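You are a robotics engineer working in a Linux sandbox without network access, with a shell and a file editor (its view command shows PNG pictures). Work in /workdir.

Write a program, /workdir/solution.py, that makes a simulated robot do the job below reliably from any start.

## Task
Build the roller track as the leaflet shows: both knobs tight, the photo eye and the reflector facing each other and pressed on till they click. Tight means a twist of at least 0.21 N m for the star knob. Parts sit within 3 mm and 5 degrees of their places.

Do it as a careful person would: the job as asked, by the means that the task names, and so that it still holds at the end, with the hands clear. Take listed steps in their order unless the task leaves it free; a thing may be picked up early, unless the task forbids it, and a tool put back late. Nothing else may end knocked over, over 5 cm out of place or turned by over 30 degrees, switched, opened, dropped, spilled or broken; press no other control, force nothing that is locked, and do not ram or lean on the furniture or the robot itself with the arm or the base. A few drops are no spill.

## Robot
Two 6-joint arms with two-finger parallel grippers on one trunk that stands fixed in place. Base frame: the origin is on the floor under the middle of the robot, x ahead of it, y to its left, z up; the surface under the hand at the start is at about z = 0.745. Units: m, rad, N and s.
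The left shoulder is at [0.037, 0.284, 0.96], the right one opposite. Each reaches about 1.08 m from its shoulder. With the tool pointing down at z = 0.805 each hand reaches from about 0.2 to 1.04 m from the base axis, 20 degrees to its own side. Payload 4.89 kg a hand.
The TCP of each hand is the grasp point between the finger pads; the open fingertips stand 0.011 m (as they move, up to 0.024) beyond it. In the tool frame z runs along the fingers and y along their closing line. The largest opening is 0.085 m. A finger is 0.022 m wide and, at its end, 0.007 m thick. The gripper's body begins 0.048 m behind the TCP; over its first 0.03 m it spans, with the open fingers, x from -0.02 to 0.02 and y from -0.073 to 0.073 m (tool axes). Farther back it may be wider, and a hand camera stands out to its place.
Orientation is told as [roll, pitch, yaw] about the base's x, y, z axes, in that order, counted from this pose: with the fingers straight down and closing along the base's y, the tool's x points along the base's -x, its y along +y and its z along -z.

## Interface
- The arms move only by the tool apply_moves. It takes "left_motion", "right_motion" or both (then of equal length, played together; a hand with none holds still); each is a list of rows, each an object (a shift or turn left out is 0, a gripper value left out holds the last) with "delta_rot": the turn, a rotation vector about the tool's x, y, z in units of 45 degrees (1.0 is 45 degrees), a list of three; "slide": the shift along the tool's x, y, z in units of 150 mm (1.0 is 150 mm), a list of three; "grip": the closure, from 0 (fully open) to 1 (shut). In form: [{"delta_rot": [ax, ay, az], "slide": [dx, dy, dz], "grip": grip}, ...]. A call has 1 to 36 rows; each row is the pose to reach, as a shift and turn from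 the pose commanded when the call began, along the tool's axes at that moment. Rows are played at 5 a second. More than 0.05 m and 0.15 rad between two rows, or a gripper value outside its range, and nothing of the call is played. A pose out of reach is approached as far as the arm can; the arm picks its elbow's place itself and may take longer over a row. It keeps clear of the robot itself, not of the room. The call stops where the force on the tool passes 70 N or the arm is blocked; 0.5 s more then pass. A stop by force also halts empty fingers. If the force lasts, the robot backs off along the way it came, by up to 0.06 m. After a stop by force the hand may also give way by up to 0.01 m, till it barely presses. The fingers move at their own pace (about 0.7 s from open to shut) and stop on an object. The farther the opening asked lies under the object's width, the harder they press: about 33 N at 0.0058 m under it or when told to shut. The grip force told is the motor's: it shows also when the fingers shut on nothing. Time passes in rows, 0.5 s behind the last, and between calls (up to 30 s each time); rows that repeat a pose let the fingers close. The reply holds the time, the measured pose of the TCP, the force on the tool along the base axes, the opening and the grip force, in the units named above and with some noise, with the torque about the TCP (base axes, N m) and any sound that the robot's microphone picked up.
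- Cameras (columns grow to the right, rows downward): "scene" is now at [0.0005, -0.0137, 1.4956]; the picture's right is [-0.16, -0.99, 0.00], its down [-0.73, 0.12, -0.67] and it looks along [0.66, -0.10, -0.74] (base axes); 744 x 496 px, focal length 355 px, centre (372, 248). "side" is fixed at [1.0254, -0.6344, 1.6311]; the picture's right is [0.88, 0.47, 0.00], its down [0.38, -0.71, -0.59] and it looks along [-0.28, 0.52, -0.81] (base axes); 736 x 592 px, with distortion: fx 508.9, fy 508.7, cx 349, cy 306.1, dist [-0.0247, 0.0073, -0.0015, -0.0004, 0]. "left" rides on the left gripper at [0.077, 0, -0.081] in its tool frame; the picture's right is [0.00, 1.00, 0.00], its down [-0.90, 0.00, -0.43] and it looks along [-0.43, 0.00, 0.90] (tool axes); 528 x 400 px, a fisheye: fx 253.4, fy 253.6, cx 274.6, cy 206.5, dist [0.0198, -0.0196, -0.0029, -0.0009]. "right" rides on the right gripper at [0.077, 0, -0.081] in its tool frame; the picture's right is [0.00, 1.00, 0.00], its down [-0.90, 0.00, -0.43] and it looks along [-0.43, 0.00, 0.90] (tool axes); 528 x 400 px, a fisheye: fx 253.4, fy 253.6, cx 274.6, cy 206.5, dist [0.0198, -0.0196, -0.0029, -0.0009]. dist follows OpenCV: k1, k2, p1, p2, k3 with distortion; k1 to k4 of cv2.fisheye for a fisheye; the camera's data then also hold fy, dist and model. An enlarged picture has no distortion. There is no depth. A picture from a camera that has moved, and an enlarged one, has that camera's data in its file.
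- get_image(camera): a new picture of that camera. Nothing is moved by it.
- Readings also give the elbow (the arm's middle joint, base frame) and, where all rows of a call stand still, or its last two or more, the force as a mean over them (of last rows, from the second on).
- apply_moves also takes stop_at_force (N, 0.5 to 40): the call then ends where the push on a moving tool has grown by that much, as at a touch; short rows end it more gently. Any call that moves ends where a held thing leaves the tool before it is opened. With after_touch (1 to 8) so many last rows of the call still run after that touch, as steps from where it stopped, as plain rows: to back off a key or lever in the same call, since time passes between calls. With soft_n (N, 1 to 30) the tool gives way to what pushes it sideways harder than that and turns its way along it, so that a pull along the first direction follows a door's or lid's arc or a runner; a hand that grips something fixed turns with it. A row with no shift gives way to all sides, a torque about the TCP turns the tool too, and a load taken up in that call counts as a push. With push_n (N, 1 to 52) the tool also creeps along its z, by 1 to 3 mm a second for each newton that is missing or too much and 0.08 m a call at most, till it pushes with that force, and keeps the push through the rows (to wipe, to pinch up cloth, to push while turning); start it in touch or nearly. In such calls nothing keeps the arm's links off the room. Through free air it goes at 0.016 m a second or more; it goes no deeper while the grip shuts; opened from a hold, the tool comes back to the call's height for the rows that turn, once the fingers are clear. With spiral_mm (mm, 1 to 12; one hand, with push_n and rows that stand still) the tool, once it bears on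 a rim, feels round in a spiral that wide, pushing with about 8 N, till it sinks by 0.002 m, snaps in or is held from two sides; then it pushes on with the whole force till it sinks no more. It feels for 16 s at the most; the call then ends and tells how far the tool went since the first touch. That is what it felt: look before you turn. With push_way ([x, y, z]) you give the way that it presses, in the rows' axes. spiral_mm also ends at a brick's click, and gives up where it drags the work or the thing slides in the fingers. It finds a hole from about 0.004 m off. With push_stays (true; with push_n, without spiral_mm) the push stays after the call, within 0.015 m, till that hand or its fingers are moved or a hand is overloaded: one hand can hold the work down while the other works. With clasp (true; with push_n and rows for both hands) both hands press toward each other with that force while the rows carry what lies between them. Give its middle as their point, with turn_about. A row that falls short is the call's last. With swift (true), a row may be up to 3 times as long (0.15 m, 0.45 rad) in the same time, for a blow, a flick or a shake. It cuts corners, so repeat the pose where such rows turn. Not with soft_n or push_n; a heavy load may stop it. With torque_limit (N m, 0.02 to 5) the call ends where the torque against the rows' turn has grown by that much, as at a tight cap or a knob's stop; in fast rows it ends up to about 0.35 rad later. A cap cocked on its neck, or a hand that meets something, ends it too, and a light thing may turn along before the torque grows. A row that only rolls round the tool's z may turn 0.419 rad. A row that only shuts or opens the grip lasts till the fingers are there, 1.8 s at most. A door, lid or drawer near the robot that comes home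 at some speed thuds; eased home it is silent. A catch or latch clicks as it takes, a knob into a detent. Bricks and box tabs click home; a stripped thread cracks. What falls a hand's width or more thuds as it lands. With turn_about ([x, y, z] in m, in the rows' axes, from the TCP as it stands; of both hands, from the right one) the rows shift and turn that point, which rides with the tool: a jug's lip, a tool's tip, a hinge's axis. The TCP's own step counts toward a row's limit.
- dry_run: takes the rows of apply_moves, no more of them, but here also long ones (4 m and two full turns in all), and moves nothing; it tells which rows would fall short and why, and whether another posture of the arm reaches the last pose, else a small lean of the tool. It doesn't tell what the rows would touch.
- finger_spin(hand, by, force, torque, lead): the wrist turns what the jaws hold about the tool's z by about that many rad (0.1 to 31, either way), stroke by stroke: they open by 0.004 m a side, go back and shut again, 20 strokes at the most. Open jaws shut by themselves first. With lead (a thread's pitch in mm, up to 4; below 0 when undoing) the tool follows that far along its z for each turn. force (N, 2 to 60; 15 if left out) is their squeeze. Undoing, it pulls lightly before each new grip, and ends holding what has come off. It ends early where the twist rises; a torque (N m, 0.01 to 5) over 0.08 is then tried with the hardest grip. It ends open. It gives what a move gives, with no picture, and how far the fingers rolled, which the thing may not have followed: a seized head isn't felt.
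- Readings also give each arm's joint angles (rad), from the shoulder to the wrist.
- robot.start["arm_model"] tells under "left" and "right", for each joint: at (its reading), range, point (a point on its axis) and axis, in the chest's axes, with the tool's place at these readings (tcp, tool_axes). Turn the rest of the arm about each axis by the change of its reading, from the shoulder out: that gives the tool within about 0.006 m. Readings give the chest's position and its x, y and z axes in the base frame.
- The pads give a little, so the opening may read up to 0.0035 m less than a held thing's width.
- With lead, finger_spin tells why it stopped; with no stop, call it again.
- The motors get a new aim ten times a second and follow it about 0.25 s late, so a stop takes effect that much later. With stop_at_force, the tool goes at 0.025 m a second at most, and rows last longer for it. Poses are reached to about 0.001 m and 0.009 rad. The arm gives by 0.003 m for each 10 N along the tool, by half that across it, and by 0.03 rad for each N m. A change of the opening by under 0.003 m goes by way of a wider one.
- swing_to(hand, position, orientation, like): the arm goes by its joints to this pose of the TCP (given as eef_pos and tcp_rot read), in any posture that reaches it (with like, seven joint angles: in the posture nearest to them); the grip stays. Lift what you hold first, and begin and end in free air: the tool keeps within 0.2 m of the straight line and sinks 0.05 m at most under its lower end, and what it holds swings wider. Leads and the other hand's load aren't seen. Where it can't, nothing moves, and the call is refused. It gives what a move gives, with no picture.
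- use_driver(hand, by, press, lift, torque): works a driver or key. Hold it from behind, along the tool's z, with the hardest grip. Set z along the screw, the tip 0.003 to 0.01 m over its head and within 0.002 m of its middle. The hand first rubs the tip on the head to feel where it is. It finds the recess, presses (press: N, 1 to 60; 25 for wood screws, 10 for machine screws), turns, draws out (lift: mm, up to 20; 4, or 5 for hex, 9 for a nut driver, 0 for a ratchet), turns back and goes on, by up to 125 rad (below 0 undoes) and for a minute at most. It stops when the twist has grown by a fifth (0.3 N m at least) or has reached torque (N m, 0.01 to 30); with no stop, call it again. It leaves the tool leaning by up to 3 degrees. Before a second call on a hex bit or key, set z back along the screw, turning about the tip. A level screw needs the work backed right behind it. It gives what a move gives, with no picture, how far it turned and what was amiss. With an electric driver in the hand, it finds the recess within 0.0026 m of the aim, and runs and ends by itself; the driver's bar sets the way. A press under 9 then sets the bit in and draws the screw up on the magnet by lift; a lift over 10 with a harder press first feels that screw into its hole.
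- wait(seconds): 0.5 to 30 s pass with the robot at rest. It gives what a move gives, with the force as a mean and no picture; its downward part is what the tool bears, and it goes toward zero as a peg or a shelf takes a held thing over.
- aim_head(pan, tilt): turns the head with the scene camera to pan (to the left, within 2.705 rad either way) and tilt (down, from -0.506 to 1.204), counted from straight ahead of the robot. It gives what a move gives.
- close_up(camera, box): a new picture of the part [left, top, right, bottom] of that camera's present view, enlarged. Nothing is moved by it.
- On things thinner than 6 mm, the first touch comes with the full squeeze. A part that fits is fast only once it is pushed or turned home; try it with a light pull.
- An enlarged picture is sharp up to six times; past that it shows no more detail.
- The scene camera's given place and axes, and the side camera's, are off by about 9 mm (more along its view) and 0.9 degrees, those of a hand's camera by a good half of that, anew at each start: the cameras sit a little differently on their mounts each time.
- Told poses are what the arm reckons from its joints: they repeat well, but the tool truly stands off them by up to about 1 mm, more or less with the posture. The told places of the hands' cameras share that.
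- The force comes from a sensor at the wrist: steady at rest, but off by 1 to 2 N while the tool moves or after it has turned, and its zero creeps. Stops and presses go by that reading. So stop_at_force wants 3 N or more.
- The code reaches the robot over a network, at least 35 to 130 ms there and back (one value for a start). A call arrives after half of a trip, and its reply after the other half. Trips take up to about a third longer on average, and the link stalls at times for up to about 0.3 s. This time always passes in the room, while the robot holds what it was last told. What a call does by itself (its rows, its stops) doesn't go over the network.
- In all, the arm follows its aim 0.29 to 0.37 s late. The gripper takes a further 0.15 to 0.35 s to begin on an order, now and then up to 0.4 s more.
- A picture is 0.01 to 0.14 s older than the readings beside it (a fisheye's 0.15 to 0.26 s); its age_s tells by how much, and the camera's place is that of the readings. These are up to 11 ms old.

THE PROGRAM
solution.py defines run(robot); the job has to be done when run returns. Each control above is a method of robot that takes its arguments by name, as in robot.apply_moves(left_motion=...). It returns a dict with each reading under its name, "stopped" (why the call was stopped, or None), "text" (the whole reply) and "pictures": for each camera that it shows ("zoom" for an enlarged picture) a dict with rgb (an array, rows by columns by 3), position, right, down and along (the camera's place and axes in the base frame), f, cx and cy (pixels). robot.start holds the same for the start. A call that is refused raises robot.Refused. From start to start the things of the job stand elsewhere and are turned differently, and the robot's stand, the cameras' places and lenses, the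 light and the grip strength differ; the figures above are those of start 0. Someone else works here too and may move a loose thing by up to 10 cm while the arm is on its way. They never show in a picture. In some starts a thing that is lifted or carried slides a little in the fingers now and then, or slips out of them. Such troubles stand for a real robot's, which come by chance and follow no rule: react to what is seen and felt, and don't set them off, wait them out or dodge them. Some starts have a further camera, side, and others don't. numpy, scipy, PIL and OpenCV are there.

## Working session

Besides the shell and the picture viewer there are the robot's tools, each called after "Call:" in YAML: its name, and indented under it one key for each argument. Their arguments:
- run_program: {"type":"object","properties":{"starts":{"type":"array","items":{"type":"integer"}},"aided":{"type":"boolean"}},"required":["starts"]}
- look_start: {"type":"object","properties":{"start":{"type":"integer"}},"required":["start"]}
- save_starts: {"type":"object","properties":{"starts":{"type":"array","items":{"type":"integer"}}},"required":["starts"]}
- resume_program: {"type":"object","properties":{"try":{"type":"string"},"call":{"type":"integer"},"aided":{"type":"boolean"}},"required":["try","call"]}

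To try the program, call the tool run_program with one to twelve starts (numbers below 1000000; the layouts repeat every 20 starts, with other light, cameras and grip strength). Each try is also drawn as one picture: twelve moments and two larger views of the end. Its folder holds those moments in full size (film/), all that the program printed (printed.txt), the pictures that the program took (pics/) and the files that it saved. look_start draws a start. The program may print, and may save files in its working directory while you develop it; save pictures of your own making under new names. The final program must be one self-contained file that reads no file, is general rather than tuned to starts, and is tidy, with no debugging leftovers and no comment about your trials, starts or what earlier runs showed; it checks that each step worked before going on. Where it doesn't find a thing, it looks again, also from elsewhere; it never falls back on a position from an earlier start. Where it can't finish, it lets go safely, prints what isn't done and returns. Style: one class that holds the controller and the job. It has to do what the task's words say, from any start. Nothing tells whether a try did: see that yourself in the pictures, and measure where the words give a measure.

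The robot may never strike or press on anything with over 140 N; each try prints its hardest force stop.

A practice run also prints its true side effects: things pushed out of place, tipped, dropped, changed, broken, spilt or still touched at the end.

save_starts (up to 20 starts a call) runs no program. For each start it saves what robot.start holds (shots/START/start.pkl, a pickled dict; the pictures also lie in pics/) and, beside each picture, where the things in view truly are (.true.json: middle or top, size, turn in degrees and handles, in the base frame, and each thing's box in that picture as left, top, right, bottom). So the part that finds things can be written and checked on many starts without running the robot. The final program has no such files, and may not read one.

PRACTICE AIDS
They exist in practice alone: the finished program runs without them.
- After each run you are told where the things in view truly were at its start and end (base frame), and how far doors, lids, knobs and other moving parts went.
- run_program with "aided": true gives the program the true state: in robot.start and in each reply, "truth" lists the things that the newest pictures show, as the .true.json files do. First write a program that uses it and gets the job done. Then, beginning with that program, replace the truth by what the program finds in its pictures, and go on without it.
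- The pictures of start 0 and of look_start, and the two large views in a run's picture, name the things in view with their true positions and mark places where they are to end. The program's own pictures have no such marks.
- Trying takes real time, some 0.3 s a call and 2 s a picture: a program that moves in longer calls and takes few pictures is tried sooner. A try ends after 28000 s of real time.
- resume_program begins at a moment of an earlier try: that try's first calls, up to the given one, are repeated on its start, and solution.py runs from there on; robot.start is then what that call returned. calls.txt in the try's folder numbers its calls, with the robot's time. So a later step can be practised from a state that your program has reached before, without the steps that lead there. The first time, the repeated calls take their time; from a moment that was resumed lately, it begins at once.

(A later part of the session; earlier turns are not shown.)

```bash
cd /workdir && cat src/30_arm* src/40_vision*
```

```text
    # ------------------------------------------------------------------ arms

    def __init__(self, robot):
        self.robot, self.reading = robot, robot.start
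        self.aim = {hand: self.tool(hand) for hand in SIDE}
        self.told_mount = self.pose(CAMERA_PLACE, (0, -CAMERA_TILT, 0)) @ self.at(yaw=np.pi / 2)
        self.mount = {hand: self.told_mount for hand in SIDE}
        self.table_tint = {hand: np.array([-0.22, 0.11]) for hand in SIDE}
        self.shapes, self.hands = self.make_shapes(), {}
        self.grid = np.dstack(np.meshgrid(np.arange(*MAP_X, CELL), np.arange(*MAP_Y, CELL)))
        self.quarters = self.pose(np.zeros((24, 3)), Rotation.create_group("O").as_rotvec()).round()
        self.steps, self.holds = self.make_steps(), dict.fromkeys(SIDE)
        self.hand = self.table = self.bed = self.attempt = None
        self.room, self.clutter, self.loose, self.failures = [], [], [], []
        self.surveys = self.clicks = 0

    @property
    def held(self):
        return self.holds.get(self.hand)

    def tool(self, hand):
        pose = self.pose(self.reading[hand + "_eef_pos"])
        pose[:3, :3] = Rotation.from_euler("xyz", self.reading[hand + "_tcp_rot"]).as_matrix()
        return pose @ DOWN

    def down(self, x, y, z, yaw):
        return self.pose((x, y, z), (0, 0, yaw)) @ DOWN

    def raised(self, pose, height):
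        return self.pose((0, 0, height)) @ pose

    @staticmethod
    def posture(hand, pose):
        """The arm's stretch, the turn of its shoulder and the roll of its wrist for a tool pose."""
        wrist = pose[:3, 3] - 0.242 * pose[:3, 2] - np.multiply(ARM_BASE, (1, SIDE[hand], 1))
        turn = np.arctan2(wrist[1], wrist[0]) + SIDE[hand] * np.arcsin(min(1, 0.134 / np.hypot(*wrist[:2])))
        across = np.array([-np.sin(turn), np.cos(turn), 0])
        out = np.cross(pose[:3, 2], across)
        out /= np.linalg.norm(out)
        link = wrist - 0.1 * out
        return np.linalg.norm(link - across * (link @ across)), turn, np.arctan2(-out @ pose[:3, 1], -out @ pose[:3, 0])

    def reaches(self, hand, pose):
        stretch, _, roll = self.posture(hand, pose)
        from_other = np.hypot(pose[0, 3] - ARM_BASE[0], pose[1, 3] + ARM_BASE[1] * SIDE[hand])
        return 0.17 < stretch < 0.808 and abs(roll) < 2.9 and from_other > 0.36

    def play(self, way, opening=None, **options):
        """Takes the working hand through a list of poses; tells whether that ran without a stop."""
        hand = self.hand
        for first in range(0, len(way), 36):
            part = np.array(way[first:first + 36])
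            rows = [{"slide": (step[:3, 3] / 0.15).tolist(),
                     "delta_rot": (Rotation.from_matrix(step[:3, :3]).as_rotvec() / (np.pi / 4)).tolist()}
                    for step in np.linalg.inv(self.aim[hand]) @ part]
            for row in rows if opening is not None else ():
                row["grip"] = float(np.clip(1 - opening / 0.085, 0, 1))
            self.reading = self.robot.apply_moves(**{hand + "_motion": rows}, **options)
            start, self.aim[hand], tool = self.aim[hand], part[-1], self.tool(hand)
            self.clicks += any(sound in str(self.reading.get("heard")) for sound in ("snap", "click"))
            distance, angle = self.apart(part[-1], tool)
            stopped = self.reading["stopped"] or distance > 0.02 or angle > 0.08
            if stopped:
                run = part[-1, :3, 3] - start[:3, 3]
                share = (tool[:3, 3] - start[:3, 3]) @ run / (run @ run + 1e-12)
                self.aim[hand] = self.pose(run * share) @ start if "as much as was asked" in self.reading["text"] else tool
            if self.held and self.reading[hand + "_opening"] < self.held.width - 7 * MM:
                self.holds[hand] = None
                raise RuntimeError("it slipped out of the fingers")
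            if stopped:
                return False
        return True

    def line(self, start, goal, step=0.04):
        """Poses from one to the other that start and end gently, bend round the arm's base and spare the wrist."""
        turn = sum(self.posture(self.hand, goal)[1:]) - sum(self.posture(self.hand, start)[1:])
        rest = Rotation.from_matrix((self.at(yaw=-turn) @ goal)[:3, :3] @ start[:3, :3].T).as_rotvec()
        base = complex(ARM_BASE[0], ARM_BASE[1] * SIDE[self.hand])
        ends = [complex(*pose[:2, 3]) - base for pose in (start, goal)]
        length = np.linalg.norm(goal[:3, 3] - start[:3, 3])
        count = int(np.pi / 2 * max(length / step, (abs(turn) + np.linalg.norm(rest)) / 0.14) * 1.05) + 1
        way = []
        for share in (1 - np.cos(np.arange(1, count + 1) * np.pi / count)) / 2:
            spot = base + (abs(ends[0]) + share * (abs(ends[1]) - abs(ends[0]))) * np.exp(
                1j * (np.angle(ends[0]) + share * np.angle(ends[1] / ends[0])))
            way.append(self.at(yaw=turn * share) @ self.pose(turn=rest * share) @ start)
            way[-1][:3, 3] = spot.real, spot.imag, start[2, 3] + share * (goal[2, 3] - start[2, 3])
        return way

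    def move(self, *goals, opening=None):
        """Moves through free air by way of the given poses, and makes sure that the hand has arrived."""
        hand, way = self.hand, [self.aim[self.hand]]
        for goal in goals:
            way += self.line(way[-1], goal)
        for _ in range(3):
            if not self.play(way[1:] + way[-1:] * 2, opening):
                break
            miss = self.tool(hand)[:3, 3] - goal[:3, 3]
            twist = Rotation.from_matrix(self.tool(hand)[:3, :3] @ goal[:3, :3].T).as_rotvec()
            miss, twist = miss - miss.clip(-0.6 * MM, 0.6 * MM), twist - twist.clip(-0.006, 0.006)
            self.aim[hand] = self.pose(turn=twist) @ goal
            self.aim[hand][:3, 3] = goal[:3, 3] + miss
            if np.linalg.norm(miss) < 0.7 * MM and np.linalg.norm(twist) < 0.004:
                return
            way = [self.aim[hand]] + self.line(self.aim[hand], goal)
        if self.reading["stopped"] or self.apart(self.tool(hand), goal)[0] > 3 * MM:
            raise RuntimeError("a move fell short")

    def obstacles(self, without=()):
        things = [thing for thing in self.loose if all(thing is not other for other in without)]
        found = self.room + self.clutter + [(self.shapes[thing.kind].solids, thing.pose) for thing in things]
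        return found if self.bed is None else found + [(self.track().solids, self.bed)]

    def track(self):
        return self.joined([("bed", np.eye(4))] + [(step.kind, step.place) for step in self.steps if step.done])

    def travel(self, goal, opening=None):
        """Goes up, across above everything in the way, and down to a pose."""
        points = self.hand_points(opening or self.reading[self.hand + "_opening"])[::3]
        if self.held:
            points = np.vstack([points, self.carry(self.held.pose, self.shapes[self.held.kind].edges[::2, 0])])
        start = self.aim[self.hand]
        ends, obstacles = [start, goal], self.obstacles()
        for height in np.arange(min(start[2, 3], goal[2, 3]), 1.2, 0.015):
            lifted = [self.raised(pose, max(0, height - pose[2, 3])) for pose in (start, goal)]
            ends = [new if self.reaches(self.hand, new) else old for new, old in zip(lifted, ends)]
            if height > max(start[2, 3], goal[2, 3]) - 0.015:
                swept = self.carry(np.array(ends + self.line(*ends, step=0.015)), points)
                if swept[..., 2].min() > TABLE + 0.02 and self.clearance(swept, obstacles).min() > 0.011:
                    break
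        self.move(*ends, goal, opening=opening)

    def feel(self, goal, force, step):
        """Goes straight to a pose in short steps; tells whether it got there without a touch of that force."""
        start = self.aim[self.hand]
        count = int(np.linalg.norm(goal[:3, 3] - start[:3, 3]) / step) + 1
        way = [self.pose((start[:3, 3] - goal[:3, 3]) * (1 - k / count)) @ goal for k in range(1, count + 1)]
        return self.play(way + way[-1:], stop_at_force=force)

    def grip(self, opening):
        self.play([self.aim[self.hand]] * 5, opening)

    def park(self):
        if self.hand:
            self.travel(self.down(0.4, 0.78 * SIDE[self.hand], 1.15, 0.6 * SIDE[self.hand]))
        self.hand = None

    def use(self, hand):
        """Makes a hand the working one; the other waits aside."""
        if hand != self.hand:
            self.park()
            self.hand = hand

    # ------------------------------------------------------------------ pictures

    def look(self, box):
        return self.make_view(self.hand, self.robot.close_up(camera=self.hand, box=box)["pictures"]["zoom"])

    def make_view(self, hand, picture):
        axes = Rotation.from_matrix(np.array([picture["right"], picture["down"], picture["along"]]).T).as_matrix()
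        tool = self.pose(self.reading[hand + "_eef_pos"])
        tool[:3, :3] = axes @ self.told_mount[:3, :3].T
        rgb = np.asarray(picture["rgb"], np.float32)
        return Record(hand=hand, tool=tool, f=picture["f"], centre=np.array([picture["cx"], picture["cy"]]) - 0.5,
                      size=np.array(rgb.shape[1::-1]), tone=cv2.GaussianBlur(rgb, (0, 0), 0.7), ridges={},
                      colours=self.colour_maps(hand, rgb), fingers=self.gripper(self.reading[hand + "_opening"]))

    def colour_maps(self, hand, rgb):
        """How well each pixel suits each colour, judged against the table's own tint and brightness."""
        def ramp(value, low, high):
            return np.clip((value - low) / (high - low), 0, 1).astype(np.float32)

        logs = np.log(cv2.GaussianBlur(rgb, (0, 0), 0.9) + 6)
        tint, level = logs[..., (0, 2)] - logs[..., 1:2], logs.mean(-1)
        table, sample = self.table_tint[hand], tint[::3, ::3][level[::3, ::3] > 4]
        for reach in (0.1, 0.08, 0.06, 0.05):
            near = np.linalg.norm(sample - table, axis=1) < reach
            if near.sum() > 1500:
                table = sample[near].mean(0)
        self.table_tint[hand] = 0.7 * self.table_tint[hand] + 0.3 * table
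        red, blue = np.moveaxis(tint - table - (0.19, -0.12), -1, 0)
        strength, hue = np.hypot(red, blue), np.degrees(np.arctan2(blue, red))

        def coloured(middle, width, least):
            off = np.abs((hue - middle + 180) % 360 - 180)
            return ramp(off, width + 5, width - 5) * ramp(strength, 0.75 * least, 1.25 * least)

        maps = {"blue": coloured(132, 22, 0.45), "green": coloured(210, 28, 0.4), "yellow": coloured(275, 16, 0.6),
                "orange": coloured(307, 16, 0.55), "red": coloured(355, 28, 0.4)}
        maps["table"] = coloured(150, 35, 0.125) * (1 - maps["blue"])
        weight = cv2.resize(maps["table"] * (level > 3.8), None, fx=0.125, fy=0.125, interpolation=cv2.INTER_AREA)
        small = cv2.resize(level * maps["table"] * (level > 3.8), weight.shape[::-1], interpolation=cv2.INTER_AREA)
        usual = (small.sum() + 4.9) / (weight.sum() + 1)
        around = (cv2.GaussianBlur(small, (0, 0), 2.5) + 0.02 * usual) / (cv2.GaussianBlur(weight, (0, 0), 2.5) + 0.02)
        level -= cv2.resize(around.astype(np.float32), level.shape[::-1])
        maps["grey"] = ramp(strength, 0.17, 0.09)
        maps["light"] = maps["grey"] * ramp(level, -0.25, -0.05)
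        maps["dark"] = maps["grey"] * ramp(level, -0.05, -0.25)
        maps["black"] = ramp(strength, 0.3, 0.2) * ramp(level, -0.5, -0.8)
        maps["track"] = np.max([maps[colour] for colour in ("dark", "blue", "green", "yellow")], axis=0)
        maps["table"] *= ramp(level, -1.3, -0.9)
        return maps

    def camera(self, view):
        return view.tool @ self.mount[view.hand]

    def project(self, view, points, camera=None):
        seen = self.carry(np.linalg.inv(self.camera(view) if camera is None else camera), points)
        return seen[..., :2] / np.maximum(seen[..., 2:], 0.01) * view.f + view.centre

    def in_sight(self, view, points, blockers=()):
        """Which points are in the picture and hidden by neither the hand nor the blockers (solids, pose)."""
        pixels = self.project(view, points)
        free = np.all((pixels > 4) & (pixels < view.size - 5), axis=1)
        for solids, pose in [(view.fingers, view.tool), *blockers]:
            back = np.linalg.inv(pose)
            eye, ends = (back @ self.camera(view))[:3, 3], self.carry(back, points)
            for solid in solids:
                outside = solid.planes[:, :3] @ eye + solid.planes[:, 3] + 0.05 * MM
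                if outside.max() > 0:
                    rate = (ends - eye) @ solid.planes[:, :3].T + 1e-12
                    enter = np.where(rate < 0, -outside / rate, 0).max(1)
                    free &= enter > np.where(rate > 0, -outside / rate, 1).min(1).clip(max=1)
        return free

    def features(self, views, shape, pose, blockers):
        """For each view that shows enough of a model: the edge points and the upward skin points in sight."""
        blockers, sights = [(shape.solids, pose), *blockers], []
        bend = np.einsum("nj,nj->n", shape.edges[:, 2], shape.edges[:, 3])
        for view in views:
            eye = (np.linalg.inv(pose) @ self.camera(view))[:3, 3]
            facing = np.einsum("nkj,nj->nk", shape.edges[:, 2:], eye - shape.edges[:, 0]) > 0
            edges = shape.edges[np.where((bend > 0.8) & (bend < 0.999), facing[:, 0] != facing[:, 1], facing.any(1))]
            edges = edges[self.in_sight(view, self.carry(pose, edges[:, 0]), blockers)]
            rays = eye - shape.skin[:, 0]
            shown = np.einsum("nj,nj->n", shape.skin[:, 1], rays) > 0.35 * np.linalg.norm(rays, axis=1)
            shown &= shape.skin[:, 1] @ pose[2, :3] > (0.3 if "light" in shape.colours else -0.3)
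            shown &= self.in_sight(view, self.carry(pose, shape.skin[:, 0]), blockers)
            sights.append(Record(view=view, points=edges[:, 0], along=edges[:, 1], skin=shape.skin[shown, 0],
                                 colours=shape.colours[shown]))
        return [seen for seen in sights if len(seen.points) >= 12]

    def edge_normals(self, seen, pose):
        pixels = self.project(seen.view, self.carry(pose, seen.points))
        along = self.project(seen.view, self.carry(pose, seen.points + seen.along * 1e-4)) - pixels
        return pixels, along[:, ::-1] * (-1, 1) / (np.linalg.norm(along, axis=1, keepdims=True) + 1e-12)

    def ridge_maps(self, view, blur):
        """For eight directions, how clearly an edge across it runs through each pixel, or within so many of it."""
        if blur and blur not in view.ridges:
            disc = cv2.getStructuringElement(cv2.MORPH_ELLIPSE, (2 * blur + 1,) * 2)
            view.ridges[blur] = np.array([cv2.GaussianBlur(cv2.dilate(ridge, disc), (0, 0), blur / 2 + 0.25)
                                          for ridge in self.ridge_maps(view, 0)])
        elif blur not in view.ridges:
            roots = np.sqrt(view.tone + 10)
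            dx, dy = cv2.Sobel(roots, -1, 1, 0, scale=1 / 8), cv2.Sobel(roots, -1, 0, 1, scale=1 / 8)
            slopes = np.array([np.linalg.norm(dx * np.cos(angle) + dy * np.sin(angle), axis=2)
                               for angle in np.arange(8) * np.pi / 8])
            clear = np.maximum(slopes - np.roll(slopes, 4, axis=0) - 0.03, 0)
            view.ridges[0] = (255 * clear / (clear + 0.25)).astype(np.uint8)
        return view.ridges[blur]

    def match_edges(self, seen, pose, reach):
        """Where the picture shows an edge within reach (pixels) of each model edge point."""
        pixels, normals = self.edge_normals(seen, pose)
        steps = np.arange(-reach - 1, reach + 1.1, 0.5)
        grid = (pixels[:, None] + steps[:, None] * normals[:, None]).astype(np.float32)
        profile = cv2.remap(seen.view.tone, grid[..., 0], grid[..., 1], cv2.INTER_CUBIC, borderMode=cv2.BORDER_REPLICATE)
        slope, steps = np.linalg.norm(profile[:, 2:] - profile[:, :-2], axis=2), steps[2:-2]
        left, middle, right = slope[:, :-2], slope[:, 1:-1], slope[:, 2:]
        merit = np.where((middle >= left) & (middle > right), middle * np.exp(-(steps / reach) ** 2), 0)
        best = np.arange(len(pixels)), merit.argmax(1)
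        finer = 0.25 * (left[best] - right[best]) / np.minimum(left[best] - 2 * middle[best] + right[best], -1e-6)
        weight = np.where(merit[best] > 0, np.clip((middle[best] - 3) / 12, 0, 1), 0)
        return pixels + (steps[best[1]] + finer.clip(-0.25, 0.25))[:, None] * normals, normals, weight

    def rate(self, sights, pose, trials, blur):
        """How well each trial pose near a pose suits the pictures: its edges and its colours, both from 0 to 1."""
        def cells(view, points):
            pixels = np.rint(self.project(view, self.carry(trials, points))).astype(int)
            return pixels[..., 1].clip(0, view.size[1] - 1), pixels[..., 0].clip(0, view.size[0] - 1)

        edges, shares = [], []
        stride = 1 + len(trials) * sum(len(seen.points) for seen in sights) // 400000
        for seen in sights:
            view, normals = seen.view, self.edge_normals(seen, pose)[1][::stride]
            direction = np.rint(np.arctan2(normals[:, 1], normals[:, 0]) * 8 / np.pi).astype(int) % 8
            edges.append(self.ridge_maps(view, int(blur))[(direction, *cells(view, seen.points[::stride]))])
            shares += [view.colours[colour][cells(view, seen.skin[seen.colours == colour])] for colour in set(seen.colours)]
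        return np.hstack(edges).mean(1) / 255, np.hstack(shares).mean(1) if shares else np.zeros(len(trials))

    def fit(self, views, shape, guess, spread, blockers=(), axes=None):
        """The model's pose in some views, within a spread (three shifts in mm, three turns in degrees, along the
        base's or the given axes) of a guess, with how well its edges and colours suit; None if out of sight."""
        spread = np.r_[np.multiply(spread[:3], MM), np.radians(spread[3:])]
        frame = self.pose(self.carry(guess, shape.middle)[0])
        frame[:3, :3] = np.eye(3) if axes is None else axes[:3, :3]
        rest = np.linalg.inv(frame) @ guess

        def moved(step):
            return frame @ self.pose(step[..., :3] * spread[:3], step[..., 3:] * spread[3:]) @ rest

        def pixels_near(sights, step, size):
            nearby = moved(step + size * np.eye(7, 6, -1))
            return np.hstack([self.project(seen.view, self.carry(nearby, seen.points)) for seen in sights])

        def refine(step):
            sights = self.features(views, shape, moved(step), blockers)
            if not sights:
                return None
            for reach in (3, 2, 2, 1.5):
                matches = [self.match_edges(seen, moved(step), reach) for seen in sights]
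                found, normals, weight = map(np.concatenate, zip(*matches))
                for _ in range(3):
                    off = ((pixels_near(sights, step, 1e-3) - found) * normals).sum(-1)
                    slope = (off[1:] - off[0]) / 1e-3
                    trust = slope * weight / (1 + (off[0] * 2.4 / reach) ** 2) ** 2 * min(2, 400 / len(weight))
                    firmness = trust @ slope.T + 4 * np.eye(6)
                    step = step - np.linalg.solve(firmness, trust @ off[0] + 4 * step)
            pose = moved(step)
            (edge,), (colour,) = self.rate(sights, pose, pose[None], 0)
            merit = np.mean(weight / (1 + (off[0] / 0.7) ** 2)) + 0.5 * edge + 0.2 * colour - 0.01 * step @ step
            return Record(pose=pose, edge=edge, colour=colour, merit=merit, sights=sights, count=len(weight),
                          step=step, firmness=firmness)

        random, steps, width = np.random.default_rng(0), np.zeros((1, 6)), np.ones(6)
        for _ in range(6):
            sights = self.features(views, shape, moved(steps[0]), blockers)
            if not sights:
                return None
            nearby = pixels_near(sights, steps[0], 1)
            sweep = np.linalg.norm(nearby[1:] - nearby[0], axis=-1).mean(1)
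            trials = steps[random.integers(len(steps), size=1500)] + random.uniform(-1, 1, (1500, 6)) * width
            steps, blur = np.vstack([steps, trials]).clip(-1.2, 1.2), (sweep * width).max() / 7
            edge, colour = self.rate(sights, moved(steps[0]), moved(steps), blur)
            steps = steps[np.argsort(-(edge + 0.5 * colour - 0.01 * (steps ** 2).sum(1)))[:30]]
            width = np.minimum(width, 3.2 * blur / (sweep + 1e-9))
            if blur < 1:
                break
        distinct = [steps[0]]
        for step in steps[1:]:
            if min(np.abs((step - other) * sweep).max() for other in distinct) > 2.5:
                distinct.append(step)
        best = self.best_of(map(refine, distinct[:3] + [np.zeros(6)]))
        if best is None:
            return None
        sizes, ways = np.linalg.eigh(best.firmness / np.outer(sweep + 1, sweep + 1))
        weakest = ways[:, np.argmax(np.abs(ways).T @ sweep / sizes ** 0.5)] / (sweep + 1)
        return self.best_of([best] + [refine(best.step + shift * weakest) for shift in (-7, 7)])

    @staticmethod
    def best_of(fits):
        return max(filter(None, fits), key=lambda fit: fit.merit, default=None)
```

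```bash
cd /workdir && cat src/10_head.py src/20_geometry.py
```

```text
"""Builds the roller track: side frames, rollers, end stop, guide rails, knobs, photo eye, reflector.

Everything is found with the hand cameras. Each part has a model of convex solids that is fitted to the
pictures: on the table before it is gripped, in the fingers before it is set down, and in its place after.
Poses are 4 x 4 matrices; a part's origin is the middle of its underside, or of a roller's axis.
"""
from collections import Counter
from itertools import combinations, product
from types import SimpleNamespace as Record

import cv2
import numpy as np
from scipy import ndimage
from scipy.optimize import least_squares
from scipy.spatial import ConvexHull
from scipy.spatial.transform import Rotation

MM = 0.001
TABLE = 0.745
SIDE = {"left": 1, "right": -1}
ARM_BASE = (0.06, 0.42, 0.96)
DOWN = np.diag([-1.0, 1.0, -1.0, 1.0])
CAMERA_PLACE, CAMERA_TILT = (0.077, 0.0, -0.081), 0.4445
FAR_BOX, LONG_BOX = [125, 2, 425, 260], [215, 2, 335, 365]
NEAR_BOX, CLOSE_BOX, WIDE_BOX = [215, 70, 335, 350], [190, 115, 360, 295], [145, 76, 405, 336]

# The bed's frame has x along the flow arrow; sizes in mm.
POST_X, POST_Y = 128, 46
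NOTCHES = (-105, -63, -21, 21, 63, 105)
BARS = ("frame", "rail")
BED_TOP, FRAME_TOP, RAIL_TOP, STUD_TOP, POST_TOP = 18, 52, 70, 77.2, 86

# The choices for gripping each part (mm, in its frame): the ways across it (turn in degrees, width, and where the
# middle of that width lies on x), the fingertips' heights, and the shifts toward the camera's side.
# A rail is held off its middle, so that the camera sees its hole.
GRIPS = {"frame": ([(0, 16, 0)], (14, 20, 25), (0, -7, 7)),
         "rail": ([(0, 16, 0)], (5.5, 8), (42, 30, 54)),
         "roller": ([(0, 24, 0)], (-8, -5, -3), (0, -8, 8, -16, 16, -24, 24, -32, 32)),
         "stop": ([(0, 20, 0)], (30, 35), (0, -8, 8, -16, 16)),
         "knob": ([(0, 32, 0), (60, 32, 0), (120, 32, 0)], (4.5,), (0,)),
         "eye": ([(0, 22, 0), (90, 27, 2.5)], (10, 15), (0,)),
         "reflector": ([(0, 22, 0), (90, 25, 1.5)], (10, 15), (0,))}
# The choices for how much wider than the part the fingers open (mm, with a cost), and for the tool's lean (rad).
SPARES, LEANS, RELAY_COST = ((14, 0), (8, 0.15), (5, 0.35)), ((0,), (-0.44, -0.22, 0.22, 0.44)), 1.5
KNOB_TWIST = 0.3
# How high over its seat a part is held while the camera looks, where it first meets the track, and below which
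# height the track guides it (mm).
SEATS = {"frame": (82, 68, 54), "rail": (48, 34, 20), "roller": (32, 14, 3), "stop": (48, 34, 3),
         "knob": (45, 7, 7.5), "eye": (55, 16, 12), "reflector": (55, 16, 12)}
# The shifts (x and y in mm, yaw in rad) with which a part that has caught feels for its way.
NUDGES = ((0, 0, 0), (0, 1, 0), (0, -1, 0), (1, 0, 0), (-1, 0, 0), (0, 0, 0.008), (0, 0, -0.008),
          (2, 0, 0), (-2, 0, 0), (0, 2, 0), (0, -2, 0))
# A small part is tipped over by gripping it at one of these leans (rad) and setting it down at the other.
TIPPING = (-np.pi / 6, np.pi / 3)
# Where a long part passes from hand to hand, and how far the left hand then points to the right (rad).
MEETING, MEETING_YAW = (0.72, 0.0, 1.0), 0.54

# The map of the table: x and y limits and the side of a cell.
MAP_X, MAP_Y, CELL = (0.12, 1.16), (-0.8, 0.8), 0.002
# Where the left hand looks from (the right one opposite), and the shifts (x, y, yaw) for further looks.
SURVEY = ((0.5, 0.44), (0.82, 0.44), (0.77, 0.13), (0.5, 0.12))
SURVEY_SHIFTS = ((0, 0, 0), (-0.03, 0.05, -0.2), (-0.05, -0.03, 0.2))
# A leaflet's profile behind its lower edge (mm).
LEAFLET = ((0, 0), (150, 270), (200, 270), (200, 0))
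# How each thing shows on the map: its colour, and its length, width and height (mm).
LOOKS = {"bed": ("track", 300, 130, 18), "cradle": ("grey", 112, 250, 8), "frame": ("light", 280, 16, 30),
         "rail": ("green", 280, 16, 16), "roller": ("blue", 72, 24, 15), "stop": ("yellow", 73, 18, 45),
         "knob": ("black", 27, 27, 14), "eye": ("orange", 22, 22, 26), "reflector": ("light", 22, 22, 28)}
# The other colours that may be taken for a colour.
ALIKE = {"light": ("grey",), "black": ("dark", "grey"), "orange": ("yellow", "red"), "yellow": ("orange",)}


class RollerTrack:
    # ------------------------------------------------------------------ poses and solids

    @staticmethod
    def pose(shift=(0, 0, 0), turn=(0, 0, 0)):
        shift = np.asarray(shift, float)
        matrix = np.zeros(shift.shape[:-1] + (4, 4))
        matrix[..., :3, :3] = Rotation.from_rotvec(turn).as_matrix()
        matrix[..., :3, 3], matrix[..., 3, 3] = shift, 1
        return matrix

    def at(self, x=0, y=0, z=0, yaw=0):
        """A pose from a shift in mm and a turn about z."""
        return self.pose(np.array([x, y, z]) * MM, (0, 0, yaw))

    def level(self, pose):
        """A pose without its tilt."""
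        return self.pose(pose[:3, 3], (0, 0, np.arctan2(pose[1, 0], pose[0, 0])))

    def resting(self, pose):
        """A pose set flat on the table."""
        return self.level(self.raised(pose, TABLE - pose[2, 3]))

    @staticmethod
    def carry(pose, points):
        return points @ np.swapaxes(pose[..., :3, :3], -1, -2) + pose[..., None, :3, 3]

    @staticmethod
    def apart(one, other):
        """The distance and the angle between two poses."""
        step = np.linalg.inv(one) @ other
        return np.linalg.norm(step[:3, 3]), Rotation.from_matrix(step[:3, :3]).magnitude()

    @staticmethod
    def solid(corners, colour=None):
        corners = np.array(corners, float) * MM
        planes = ConvexHull(corners).equations
        first = np.unique(planes.round(6) + 0.0, axis=0, return_index=True)[1]
        return Record(corners=corners, planes=planes[first], colour=colour)

    def block(self, x, y, z, colour=None):
        """A box; each side is given by its two limits, or by one number for plus and minus."""
        return self.solid(list(product(*[(-s, s) if np.isscalar(s) else s for s in (x, y, z)])), colour)

    def rod(self, axis, middle, rings, colour=None, sides=24):
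        """A round solid along an axis, from its rings (place on the axis, radius)."""
        angles = np.linspace(0, 2 * np.pi, sides, endpoint=False)
        circle = np.c_[np.cos(angles), np.sin(angles)] * 1.005
        return self.solid(np.vstack([np.insert(middle + radius * circle, axis, place, axis=1)
                                     for place, radius in rings]), colour)

    def shape(self, solids, marks=(), spacing=1.5):
        """A model: points along the solids' edges and the marks' outlines, and coloured points on the faces."""
        lines, skin, colours = [], [], []
        for solid in solids:
            on = np.abs(solid.corners @ solid.planes[:, :3].T + solid.planes[:, 3]) < 1e-7
            for i, j in combinations(range(len(solid.planes)), 2):
                ends = solid.corners[on[:, i] & on[:, j]]
                if len(ends) == 2:
                    lines.append((*ends, solid.planes[i, :3], solid.planes[j, :3]))
            for face, plane in zip(on.T, solid.planes) if solid.colour else ():
                corners = solid.corners[face]
                middle, area = corners.mean(0), np.prod(np.linalg.svd(corners - corners.mean(0))[1][:2])
                for k in range(int(np.clip(area / (3 * spacing * MM) ** 2, 1, 40))):
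                    share = 0.9 * np.sqrt((k * 0.618 + 0.5) % 1)
                    skin.append([middle + share * (corners[k % len(corners)] - middle), plane[:3]])
                    colours.append(solid.colour)
        for outline in marks:
            outline = np.array(outline, float) * MM
            up = np.array([0, 0, 1.0 if outline[0, 2] else -1.0])
            lines += [(start, end, up, up) for start, end in zip(outline, np.roll(outline, 1, axis=0))]
        edges = []
        for start, end, one, other in lines:
            length = np.linalg.norm(end - start)
            count = max(1, round(length / (spacing * MM)))
            edges += [[start + (end - start) * (k + 0.5) / count, (end - start) / length, one, other]
                      for k in range(count)]
        edges = np.array(edges)
        aside = (edges[:, 2] - edges[:, 3]) * 0.1 * MM
        flush = self.inside(solids, edges[:, 0] + aside) | self.inside(solids, edges[:, 0] - aside)
        flush &= np.abs(aside).any(axis=1)
        corners = np.vstack([solid.corners for solid in solids])
        return Record(solids=solids, edges=edges[~flush], skin=np.array(skin).reshape(-1, 2, 3),
                      colours=np.array(colours), corners=corners, middle=(corners.min(0) + corners.max(0)) / 2)

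    def joined(self, parts):
        """One model from several (kind, pose)."""
        def moved(rows, pose):
            return rows @ pose[:3, :3].T + np.eye(rows.shape[1], 1) * pose[:3, 3]

        parts = [(self.shapes[kind], pose) for kind, pose in parts]
        solids = [Record(corners=self.carry(pose, solid.corners), planes=solid.planes @ np.linalg.inv(pose),
                         colour=solid.colour) for shape, pose in parts for solid in shape.solids]
        return Record(solids=solids, middle=parts[0][0].middle,
                      edges=np.vstack([moved(shape.edges, pose) for shape, pose in parts]),
                      skin=np.vstack([moved(shape.skin, pose) for shape, pose in parts]),
                      colours=np.concatenate([shape.colours for shape, _ in parts]))

    @staticmethod
    def inside(solids, points):
        return np.any([(points @ s.planes[:, :3].T + s.planes[:, 3]).max(1) < -1e-6 for s in solids], axis=0)

    def make_shapes(self):
        def ring(x, y, z, radius):
            return [(x + radius * np.cos(a), y + radius * np.sin(a), z) for a in np.arange(16) * np.pi / 8]

        def tooth(low, high, chamfers):
            profile = [(low, 24), (high, 24), (low, 32.5), (high, 32.5),
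                       (low + 1.5 * chamfers[0], 34), (high - 1.5 * chamfers[1], 34)]
            profile = [p for k, p in enumerate(profile) if k not in (2, 3) or chamfers[k - 2]]
            return self.solid([(x, y, z) for x, z in profile for y in (-8, 8)], "light")

        posts = [self.rod(2, (-POST_X, y), ((BED_TOP, 2.85), (POST_TOP - 4.5, 2.85), (POST_TOP, 1.3)))
                 for y in (-POST_Y, POST_Y)]
        studs = [self.rod(2, (POST_X, y), ((BED_TOP, 2.9), (STUD_TOP - 1, 2.9), (STUD_TOP, 2.3)))
                 for y in (-POST_Y, POST_Y)]
        arrow = [(x, y, BED_TOP) for x, y in (
            (-23.5, 1.6), (52, 1.6), (52, 10.5), (70.5, 0), (52, -10.5), (52, -1.6), (-23.5, -1.6))]
        limits = [-140] + [n + s for n in NOTCHES for s in (-4.4, 4.4)] + [140]
        teeth = [tooth(limits[2 * k], limits[2 * k + 1], (k > 0, k < 6)) for k in range(7)]
        pegs = [self.block((x - 4, x + 4), (y - 2, y + 2), (14, 20))
                for x in (-50, 50) for y in np.add.outer(np.arange(-2, 3) * 52, (-7, 7)).ravel()]
        return {
            "bed": self.shape([self.block(149.8, 64.8, (0, BED_TOP), "dark")] + posts + studs, [arrow], 3),
            "frame": self.shape([self.block(140, 8, (0, 24), "light")] + teeth,
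                                [ring(x, 0, z, 3.7) for x in (-POST_X, POST_X) for z in (0, 34)], 2.5),
            "rail": self.shape([self.block(140, 8, (0, 18), "green")],
                               [ring(x, 0, z, 3.7) for x in (-POST_X, POST_X) for z in (0, 18)], 2.5),
            "roller": self.shape([self.rod(0, (0, 0), ((-36, 12), (36, 12)), "blue"),
                                  self.rod(0, (0, 0), ((-52, 4), (52, 4)))]),
            "stop": self.shape([self.block(36.3, 8, (0, 52), "yellow"), self.block(52, 3.9, (24, 32)),
                                self.block(30, 10, (41, 51))]),
            "knob": self.shape([self.rod(2, (0, 0), ((4, 15.1), (16, 15.1)), "black"),
                                self.rod(2, (0, 0), ((0, 7), (4, 7)))], [ring(0, 0, 16, 4.4)]),
            "eye": self.shape([self.block(10.8, 10.8, (0, 30), "orange"), self.rod(0, (0, 17.3), ((11, 8.2), (16, 8.2)))],
                              [[(1.7, -4.2, 30), (9, 0, 30), (1.7, 4.2, 30)], ring(0, 0, 0, 3.7)], 1),
            "reflector": self.shape([self.block(10.9, 10.9, (0, 30), "light"),
                                     self.block((11, 14), 10, (1, 29), "red")], [ring(0, 0, 0, 3.7)], 1),
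            "cradle": self.shape([self.block(56, 125, (0, 4), "grey"), self.block((-54, -46), 125, (4, 14)),
                                  self.block((46, 54), 125, (4, 14))] + pegs, spacing=4),
        }

    @staticmethod
    def askew(kind, up):
        """By what angle a part is off standing, given which way is up in its own frame."""
        return np.arccos(np.clip({"roller": np.hypot(up[1], up[2]), "rail": abs(up[2])}.get(kind, up[2]), -1, 1))

    def lie(self, up):
        """The quarter turns that lay a frame's z nearest to a direction."""
        return max(self.quarters, key=lambda turn: turn[:3, 2] @ up + 1e-3 * np.trace(turn))

    def attitudes(self, kind):
        """The quarter turns that give a part all its different looks; a bar keeps its direction."""
        found = {}
        for turn in sorted(self.quarters, key=lambda turn: -np.trace(turn)):
            x, z = turn[:3, 0], turn[:3, 2]
            looks = {"roller": [abs(x)], "knob": [z], "rail": [abs(z)], "frame": [z], "stop": [abs(x), z]}
            if x[0] or kind not in BARS:
                found.setdefault(tuple(np.ravel(looks.get(kind, [x, z]))), turn)
        return list(found.values())

    def turns(self, kind):
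        """The turns about its z that leave a part looking the same."""
        count = {"knob": 6, "eye": 1, "reflector": 1}.get(kind, 2)
        return [self.at(yaw=2 * np.pi * k / count) for k in range(count)]

    @staticmethod
    def fingertip(opening):
        """How far the fingertips stand beyond the TCP."""
        return np.sqrt(0.057 ** 2 - (opening / 2 - 0.0056) ** 2) - 0.0328

    def gripper(self, opening):
        """The solids of a hand in its tool frame: body, wrist, camera, and each finger's pad, back and links."""
        gap, tip = opening / 2 / MM, self.fingertip(opening) / MM
        knuckle = 65 + gap / 5
        solids = [self.block(20, 44, (-78, -51)), self.rod(2, (0, 0), ((-240, 44), (-70, 44)), sides=8),
                  self.block((55, 100), 22, (-125, -62))]
        outlines = ((11, ((gap, tip), (gap + 7, tip), (gap + 7, tip - 37), (gap, tip - 37))),
                    (7.5, ((gap + 6, tip - 4), (gap + 10.5, tip - 4), (gap + 13, tip - 9), (gap + 13, tip - 40), (gap + 6, tip - 40))),
                    (19, ((gap - 0.5, tip - 41), (gap + 13, tip - 41), (20, -78), (5, -78))),
                    (14, ((gap + 10, tip - 36), (gap + 31, tip - 39), (knuckle, -62), (knuckle, -78), (30, -78))))
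        return solids + [self.solid([(x, side * y, z) for x in (-half, half) for y, z in outline])
                         for half, outline in outlines for side in (-1, 1)]

    def hand_points(self, opening):
        """Points all over a hand, in its tool frame."""
        key, share = round(opening, 3), np.linspace(0, 1, 5)[:, None]
        if key not in self.hands:
            points = [one + share * (other - one) for solid in self.gripper(key)
                      for one, other in combinations(solid.corners, 2)]
            self.hands[key] = np.unique(np.vstack(points).round(4), axis=0)
        return self.hands[key]

    def clearance(self, points, obstacles, limit=0.02):
        """How far each set of points stays from the obstacles (solids, pose) as it comes down from above."""
        gaps = np.full(points.shape[:-1], limit)
        for solids, pose in obstacles:
            corners = self.carry(pose, np.vstack([solid.corners for solid in solids]))
            near = np.all((points > corners.min(0) - (limit, limit, 1)) & (points < corners.max(0) + limit), axis=-1)
            for solid in solids if near.any() else ():
                planes = solid.planes @ np.linalg.inv(pose)
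                planes = planes[planes[:, 2] > -0.2]
                gaps[near] = np.minimum(gaps[near], (points[near] @ planes[:, :3].T + planes[:, 3]).max(1))
        return gaps.min(-1, initial=limit)
```

```bash
cd /workdir && cat src/50_find.py
```

```text
    # ------------------------------------------------------------------ finding things

    def chart(self, views, colour, height, blockers=()):
        """A colour's share in each cell of the map, at a height (mm) over the table, and in how many views."""
        cells = np.array([[CELL, 0, MAP_X[0]], [0, CELL, MAP_Y[0]], [0, 0, TABLE + height * MM], [0, 0, 1]])
        total = np.zeros((*self.grid.shape[:2], 2), np.float32)
        for view in views:
            hidden = np.zeros(view.size[::-1], np.float32)
            for solids, pose in [(view.fingers[3:], view.tool), *blockers]:
                for solid in solids:
                    outline = self.project(view, self.carry(pose, solid.corners)).clip(-5000, 5000)
                    cv2.fillConvexPoly(hidden, cv2.convexHull(outline.astype(np.int32)), 1)
            free = 1 - cv2.dilate(hidden, np.ones((7, 7)))
            lens = np.array([[view.f, 0, view.centre[0]], [0, view.f, view.centre[1]], [0, 0, 1]])
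            total += cv2.warpPerspective(np.dstack([view.colours[colour] * free, free]),
                                         lens @ np.linalg.inv(self.camera(view))[:3] @ cells, total.shape[1::-1],
                                         flags=cv2.INTER_LINEAR | cv2.WARP_INVERSE_MAP)
        return total[..., 0] / (total[..., 1] + 0.01), total[..., 1]

    @staticmethod
    def blobs(mask, least):
        """The connected regions of a mask, without what is narrower than so many cells; the largest first."""
        mask = cv2.morphologyEx(mask.astype(np.uint8), cv2.MORPH_OPEN, np.ones((least, least)))
        count, labels = cv2.connectedComponents(mask, connectivity=4)
        return [labels == label + 1 for label in np.argsort(-np.bincount(labels.ravel(), minlength=count)[1:])[:40]]

    def map_table(self, views):
        """Finds the table's top, the wall behind it and the leaflets that lean before the wall."""
        share = self.chart(views, "table", 0)[0]
        sure = self.blobs(share > 0.6, 5)
        if not sure:
            raise RuntimeError("the table is not in sight")
        bare = self.blobs(share > 0.12, 4)[0]
        outline = cv2.boxPoints(cv2.minAreaRect(cv2.findNonZero(sure[0].astype(np.uint8))))
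        top = cv2.fillConvexPoly(np.zeros(bare.shape, np.uint8), outline.astype(np.int32), 1)
        self.table = cv2.erode(top, np.ones((9, 9))) > 0
        wall = self.grid[self.table][:, 0].max() / MM
        solids = [self.block((wall, wall + 100), 1500, (0, 1000))]
        for blob in self.blobs(self.table & ~bare, 35):
            x, y = self.grid[blob].T / MM
            if x.max() > wall - 60:
                sides = y[x < x.min() + 40].min(), y[x < x.min() + 40].max()
                solids.append(self.solid([(x.min() + back, side, z) for back, z in LEAFLET for side in sides]))
                self.table &= cv2.dilate(blob.astype(np.uint8), np.ones((5, 5))) == 0
        self.room = [([solid], self.pose((0, 0, TABLE))) for solid in solids]

    def map_clutter(self, views):
        """Makes an obstacle of each small thing on the table that is not a part of the job."""
        self.clutter = []
        share, seen = self.chart(views, "table", 0, self.obstacles()[len(self.room):])
        for blob in self.blobs(cv2.dilate((self.table & (seen > 0.5) & (share < 0.3)).astype(np.uint8), np.ones((3, 3))), 7):
            rim = cv2.convexHull((self.grid[blob] / MM).astype(np.float32))[:, 0]
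            if np.ptp(rim, axis=0).max() < 130:
                self.clutter.append(([self.solid([(x, y, z) for x, y in rim for z in (0, 35)])], self.pose((0, 0, TABLE))))

    def on_table(self, points):
        cells = np.rint((points[..., :2] - self.grid[0, 0]) / CELL).astype(int).clip(0, np.array(self.table.shape[::-1]) - 1)
        return self.table[cells[..., 1], cells[..., 0]]

    def spots(self, views, kind, count, blockers):
        """The poses on the table where a thing's colour best fills its outline and ends there, with that score."""
        colour, length, width, height = LOOKS[kind]
        share = self.chart(views, colour, height, blockers)[0]
        half = int(np.hypot(length, width) / 2 * MM / CELL) + 6
        y, x = np.mgrid[-half:half + 1, -half:half + 1] * CELL / MM
        best, yaws = np.full(share.shape, -1.0), np.zeros(share.shape)
        for yaw in np.arange(0, np.pi, min(0.2, 8 / max(length, width))):
            out = np.maximum(np.abs(x * np.cos(yaw) + y * np.sin(yaw)) - length / 2,
                             np.abs(y * np.cos(yaw) - x * np.sin(yaw)) - width / 2)
            core, rim = np.clip(0.5 - out / 2, 0, 1), np.clip(3.5 - np.abs(out - 6), 0, 1)
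            score = cv2.filter2D(share, -1, core / core.sum() - 0.8 * rim / rim.sum())
            best, yaws = np.maximum(score, best), np.where(score > best, yaw, yaws)
        if kind == "reflector":
            best *= np.clip(0.5 + 15 * cv2.blur(self.chart(views, "red", height)[0], (23, 23)), 0, 1)
        best[~self.table], found = -1, []
        while len(found) < count and best.max() > 0.3:
            peak = np.unravel_index(best.argmax(), best.shape)
            pose = self.pose((*self.grid[peak], TABLE + height * MM * (kind == "roller")), (0, 0, yaws[peak]))
            found.append((pose, best[peak]))
            best[np.all(np.abs((self.grid - self.grid[peak]) @ pose[:2, :2]) < (0.8 * length * MM, width * MM), axis=-1)] = -1
        return found

    def identify(self, views, kind, guess, reach, blockers):
        """The best fit of a thing near a guess, whichever way it faces, in the view that shows it best."""
        shape = self.track() if kind == "bed" else self.shapes[kind]
        points = self.carry(guess, shape.edges[::5, 0])
        view = max(views, key=lambda view: self.in_sight(view, points, blockers).mean()
                   - np.linalg.norm(self.camera(view)[:3, 3] - guess[:3, 3]))
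        rise, tilt = (3, 6) if kind == "roller" else (0.15, 0.2)
        ways = {"bed": 2, "eye": 4, "reflector": 4}.get(kind, 1)
        spread = reach, reach, rise, 0.2, tilt, 3 + 400 / max(LOOKS[kind][1:3])
        return self.best_of(self.fit([view], shape, guess @ self.at(yaw=2 * np.pi * k / ways), spread, blockers, guess)
                            for k in range(ways))

    def find(self, views, kind, count, before, blockers=()):
        """The poses of up to so many standing things of a kind, the surest first; tries also where they were before."""
        fits = [(self.identify(views, kind, pose, 14 if kind == "bed" else 8, blockers), score)
                for pose, score in self.spots(views, kind, count + 3, blockers) + [(pose, 0.5) for pose in before]]
        found, least = [], 0.3 if kind in ("bed", "cradle") else 0.45
        for fit, _ in sorted((pair for pair in fits if pair[0]), key=lambda pair: -pair[0].merit - pair[1]):
            if fit.edge > least and fit.colour > 0.5 and all(self.apart(fit.pose, pose)[0] > 0.012 for pose in found):
                found.append(fit.pose)
        return found[:count]

    def bodies(self, views, kind, least):
        """The points of each body of a part's colour that so many views show and no known thing accounts for."""
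        colour, heights = LOOKS[kind][0], np.arange(4, 100, 6)
        alike = [([solid for solid in solids if solid.colour in (colour, *ALIKE.get(colour, ()))], pose)
                 for solids, pose in self.obstacles()]
        share, seen = np.moveaxis([self.chart(views, colour, height, alike) for height in heights], 1, 0)
        filled = (share > 0.6) & (seen > least - 0.5) & self.table
        labels, count = ndimage.label(ndimage.binary_opening(filled, np.ones((1, 4, 4))))
        found = []
        for label in np.argsort(-np.bincount(labels.ravel(), minlength=count)[1:])[:12]:
            layer, row, column = np.nonzero(labels == label + 1)
            found.append(np.c_[self.grid[row, column], TABLE + heights[layer] * MM])
        return found

    def look_from(self, goal, box):
        """A view from a tool pose, or from as near to it as the working hand reaches."""
        for _ in range(200):
            if not self.reaches(self.hand, goal):
                goal[:2, 3] += 0.02 * ((0.45, 0.2 * SIDE[self.hand]) - goal[:2, 3])
        self.travel(goal, opening=0.085)
        return self.look(box)

    def look_around(self, point, distance, box):
        """Slanting views of a point from four sides."""
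        def stations(hand):
            ahead = self.posture(hand, self.down(*point, 0))[1]
            back = self.pose(-self.carry(self.told_mount, np.array([0, 0, distance]))[0])
            return [self.down(*point, ahead + yaw) @ back for yaw in np.array([-3, -1, 1, 3]) * np.pi / 4]

        self.use(max(SIDE, key=lambda hand: sum(self.reaches(hand, goal) for goal in stations(hand))
                     + 0.5 * (hand == self.hand) + 0.1 * SIDE[hand] * point[1]))
        return [self.look_from(goal, box) for goal in stations(self.hand)]

    def recognise(self, views, kind, point):
        """The best fit of a part near a point, however it lies."""
        shape, fits = self.shapes[kind], []
        near = [body for body in self.bodies(views, kind, 2) if np.hypot(*(body - point).T[:2]).min() < 0.06]
        for body in near[:2]:
            middle = np.percentile(body, (2, 98), axis=0).mean(0)
            across = np.linalg.svd((body - middle)[:, :2], full_matrices=False)[2][0]
            slope = np.polyfit(body[:, :2] @ across, body[:, 2], 1)[0] * (LOOKS[kind][1] > 60)
            frame = self.pose(middle, (0, 0, np.arctan2(*across[::-1]))) @ self.pose(turn=(0, -np.arctan(slope), 0))
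            spread = (25, 8, 12, 30, 6, 4) if kind in BARS else (12, 12, 12, 25, 25, 20 if LOOKS[kind][1] > 60 else 45)
            fits += [self.fit(views, shape, frame @ turn @ self.pose(-shape.middle), spread, self.obstacles(), frame)
                     for turn in self.attitudes(kind)]
        return max((fit for fit in fits if fit and fit.edge > 0.4 and fit.colour > 0.4),
                   key=lambda fit: np.sqrt(fit.count) * (fit.merit - 0.5), default=None)

    def examine(self, kind, point):
        """Looks closely for a part near a point. It is a stray unless it stands on the table."""
        views = self.look_around(point, *((0.36, WIDE_BOX) if kind in BARS else (0.25, CLOSE_BOX)))
        fit = self.recognise(views, kind, point)
        if fit:
            height = self.carry(fit.pose, self.shapes[kind].corners)[:, 2].min() - TABLE
            stray = self.askew(kind, fit.pose[2, :3]) > 0.13 or height > (9 if kind == "roller" else 3) * MM
            pose = fit.pose if stray else self.level(fit.pose) if kind == "roller" else self.resting(fit.pose)
            self.loose.append(Record(kind=kind, pose=pose, stray=stray, sure=True))

    def find_parts(self, views):
        """Finds the parts that are still to be built in; those that are new or missing get a closer look."""
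        def middle(thing):
            return self.carry(thing.pose, self.shapes[thing.kind].middle)[0]

        known, first = self.loose, not self.clutter and not self.loose and not self.steps[0].done
        built = [(self.shapes[step.kind].solids, self.bed @ step.place) for step in self.steps if step.done]
        wanted = Counter(["cradle"] + [step.kind for step in self.steps if not step.done])
        self.loose, self.clutter, doubtful = [], [], []
        for kind, count in wanted.items():
            before = [thing.pose for thing in known if thing.kind == kind and thing.sure and not thing.stray]
            for pose in self.find(views, kind, count, before, built):
                sure = first or kind == "cradle" or any(np.hypot(*(pose - old)[:2, 3]) < 0.008 for old in before)
                (self.loose if sure else doubtful).append(Record(kind=kind, pose=pose, stray=False, sure=True))
        for thing in doubtful:
            self.examine(thing.kind, middle(thing))
        for kind in GRIPS:
            def missing():
                return wanted[kind] - sum(thing.kind == kind for thing in self.loose)

            for body in self.bodies(views, kind, 1)[:missing() + 2] if missing() > 0 else ():
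                if missing() > 0:
                    self.examine(kind, np.append(body.mean(0)[:2], TABLE + 0.03))
        self.map_clutter(views)

    def survey(self):
        """Looks over the table with both hands, each time from a little elsewhere, and finds what is on it."""
        views, (dx, dy, yaw) = [], SURVEY_SHIFTS[self.surveys % len(SURVEY_SHIFTS)]
        self.surveys += 1
        for hand in sorted(SIDE, key=lambda hand: hand != self.hand):
            self.use(hand)
            views += [self.look_from(self.down(x + dx, (y + dy) * SIDE[hand], 1.1, yaw * SIDE[hand]), FAR_BOX)
                      for x, y in SURVEY]
        self.map_table(views)
        before = [] if self.bed is None else [self.resting(self.bed)]
        beds = self.find(views, "bed", 1, before)
        if not beds:
            raise RuntimeError("the bed is not in sight")
        self.bed = beds[0] @ self.at(yaw=np.pi * any(beds[0][:3, 0] @ old[:3, 0] < 0 for old in before))
        for hand in sorted(SIDE, key=lambda hand: hand != self.hand):
            if self.mount[hand] is self.told_mount:
                self.use(hand)
                self.calibrate()
        self.map_table(views)
        self.find_parts(views)

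    def follow_arrow(self, views):
        """Turns the bed's frame round if the flow arrow's white head shows at its other end."""
        def brightness(pose):
            points = self.carry(pose, np.array(list(product((54, 56, 58), (-5, -3, 3, 5), [BED_TOP]))) * MM)
            pixels = [self.project(view, points)[self.in_sight(view, points)].round().astype(int) for view in views]
            return np.vstack([view.tone[y, x] for view, (x, y) in zip(views, map(np.transpose, pixels))]).mean()

        self.bed = max(self.bed, self.bed @ self.at(yaw=np.pi), key=brightness)

    def calibrate(self):
        """Finds how the working hand's camera sits on its mount, from views of the bed."""
        hand, shape = self.hand, self.track()
        views = [self.look_from(self.down(*self.bed[:2, 3] + (0.03 * np.cos(yaw), shift + 0.03 * np.sin(yaw)), z, yaw), FAR_BOX)
                 for shift, z, yaw in ((0.1, 1.02, 0), (-0.1, 1.02, 0), (0, 0.95, 1.5), (0, 0.95, -1.5))]
        for spread in ((14, 14, 8, 1.5, 1.5, 3), (3, 3, 3, 0.7, 0.7, 1)):
            fits = [self.fit([view], shape, self.bed, spread) for view in views]
            fits = [fit for fit in fits if fit and fit.edge > 0.3]
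            if len(fits) < 3:
                self.mount[hand] = self.told_mount
                raise RuntimeError("the bed is not where it was seen")

            def unpack(values):
                return (self.told_mount @ self.pose(values[:3] * 0.004, values[3:6] * 0.008),
                        self.bed @ self.at(values[6] * 30, values[7] * 30, 0, values[8] * 0.1))

            def misfit(values):
                mount, bed = unpack(values)
                parts = [values]
                for fit in fits:
                    view, points = fit.sights[0].view, fit.sights[0].points[::fit.count // 12]
                    parts.append((self.project(view, self.carry(bed, points), view.tool @ mount)
                                  - self.project(view, self.carry(fit.pose, points))).ravel())
                return np.concatenate(parts)

            self.bed = self.resting(self.bed)
            self.mount[hand], self.bed = unpack(least_squares(misfit, np.zeros(9), loss="soft_l1").x)
            self.follow_arrow(views)
```

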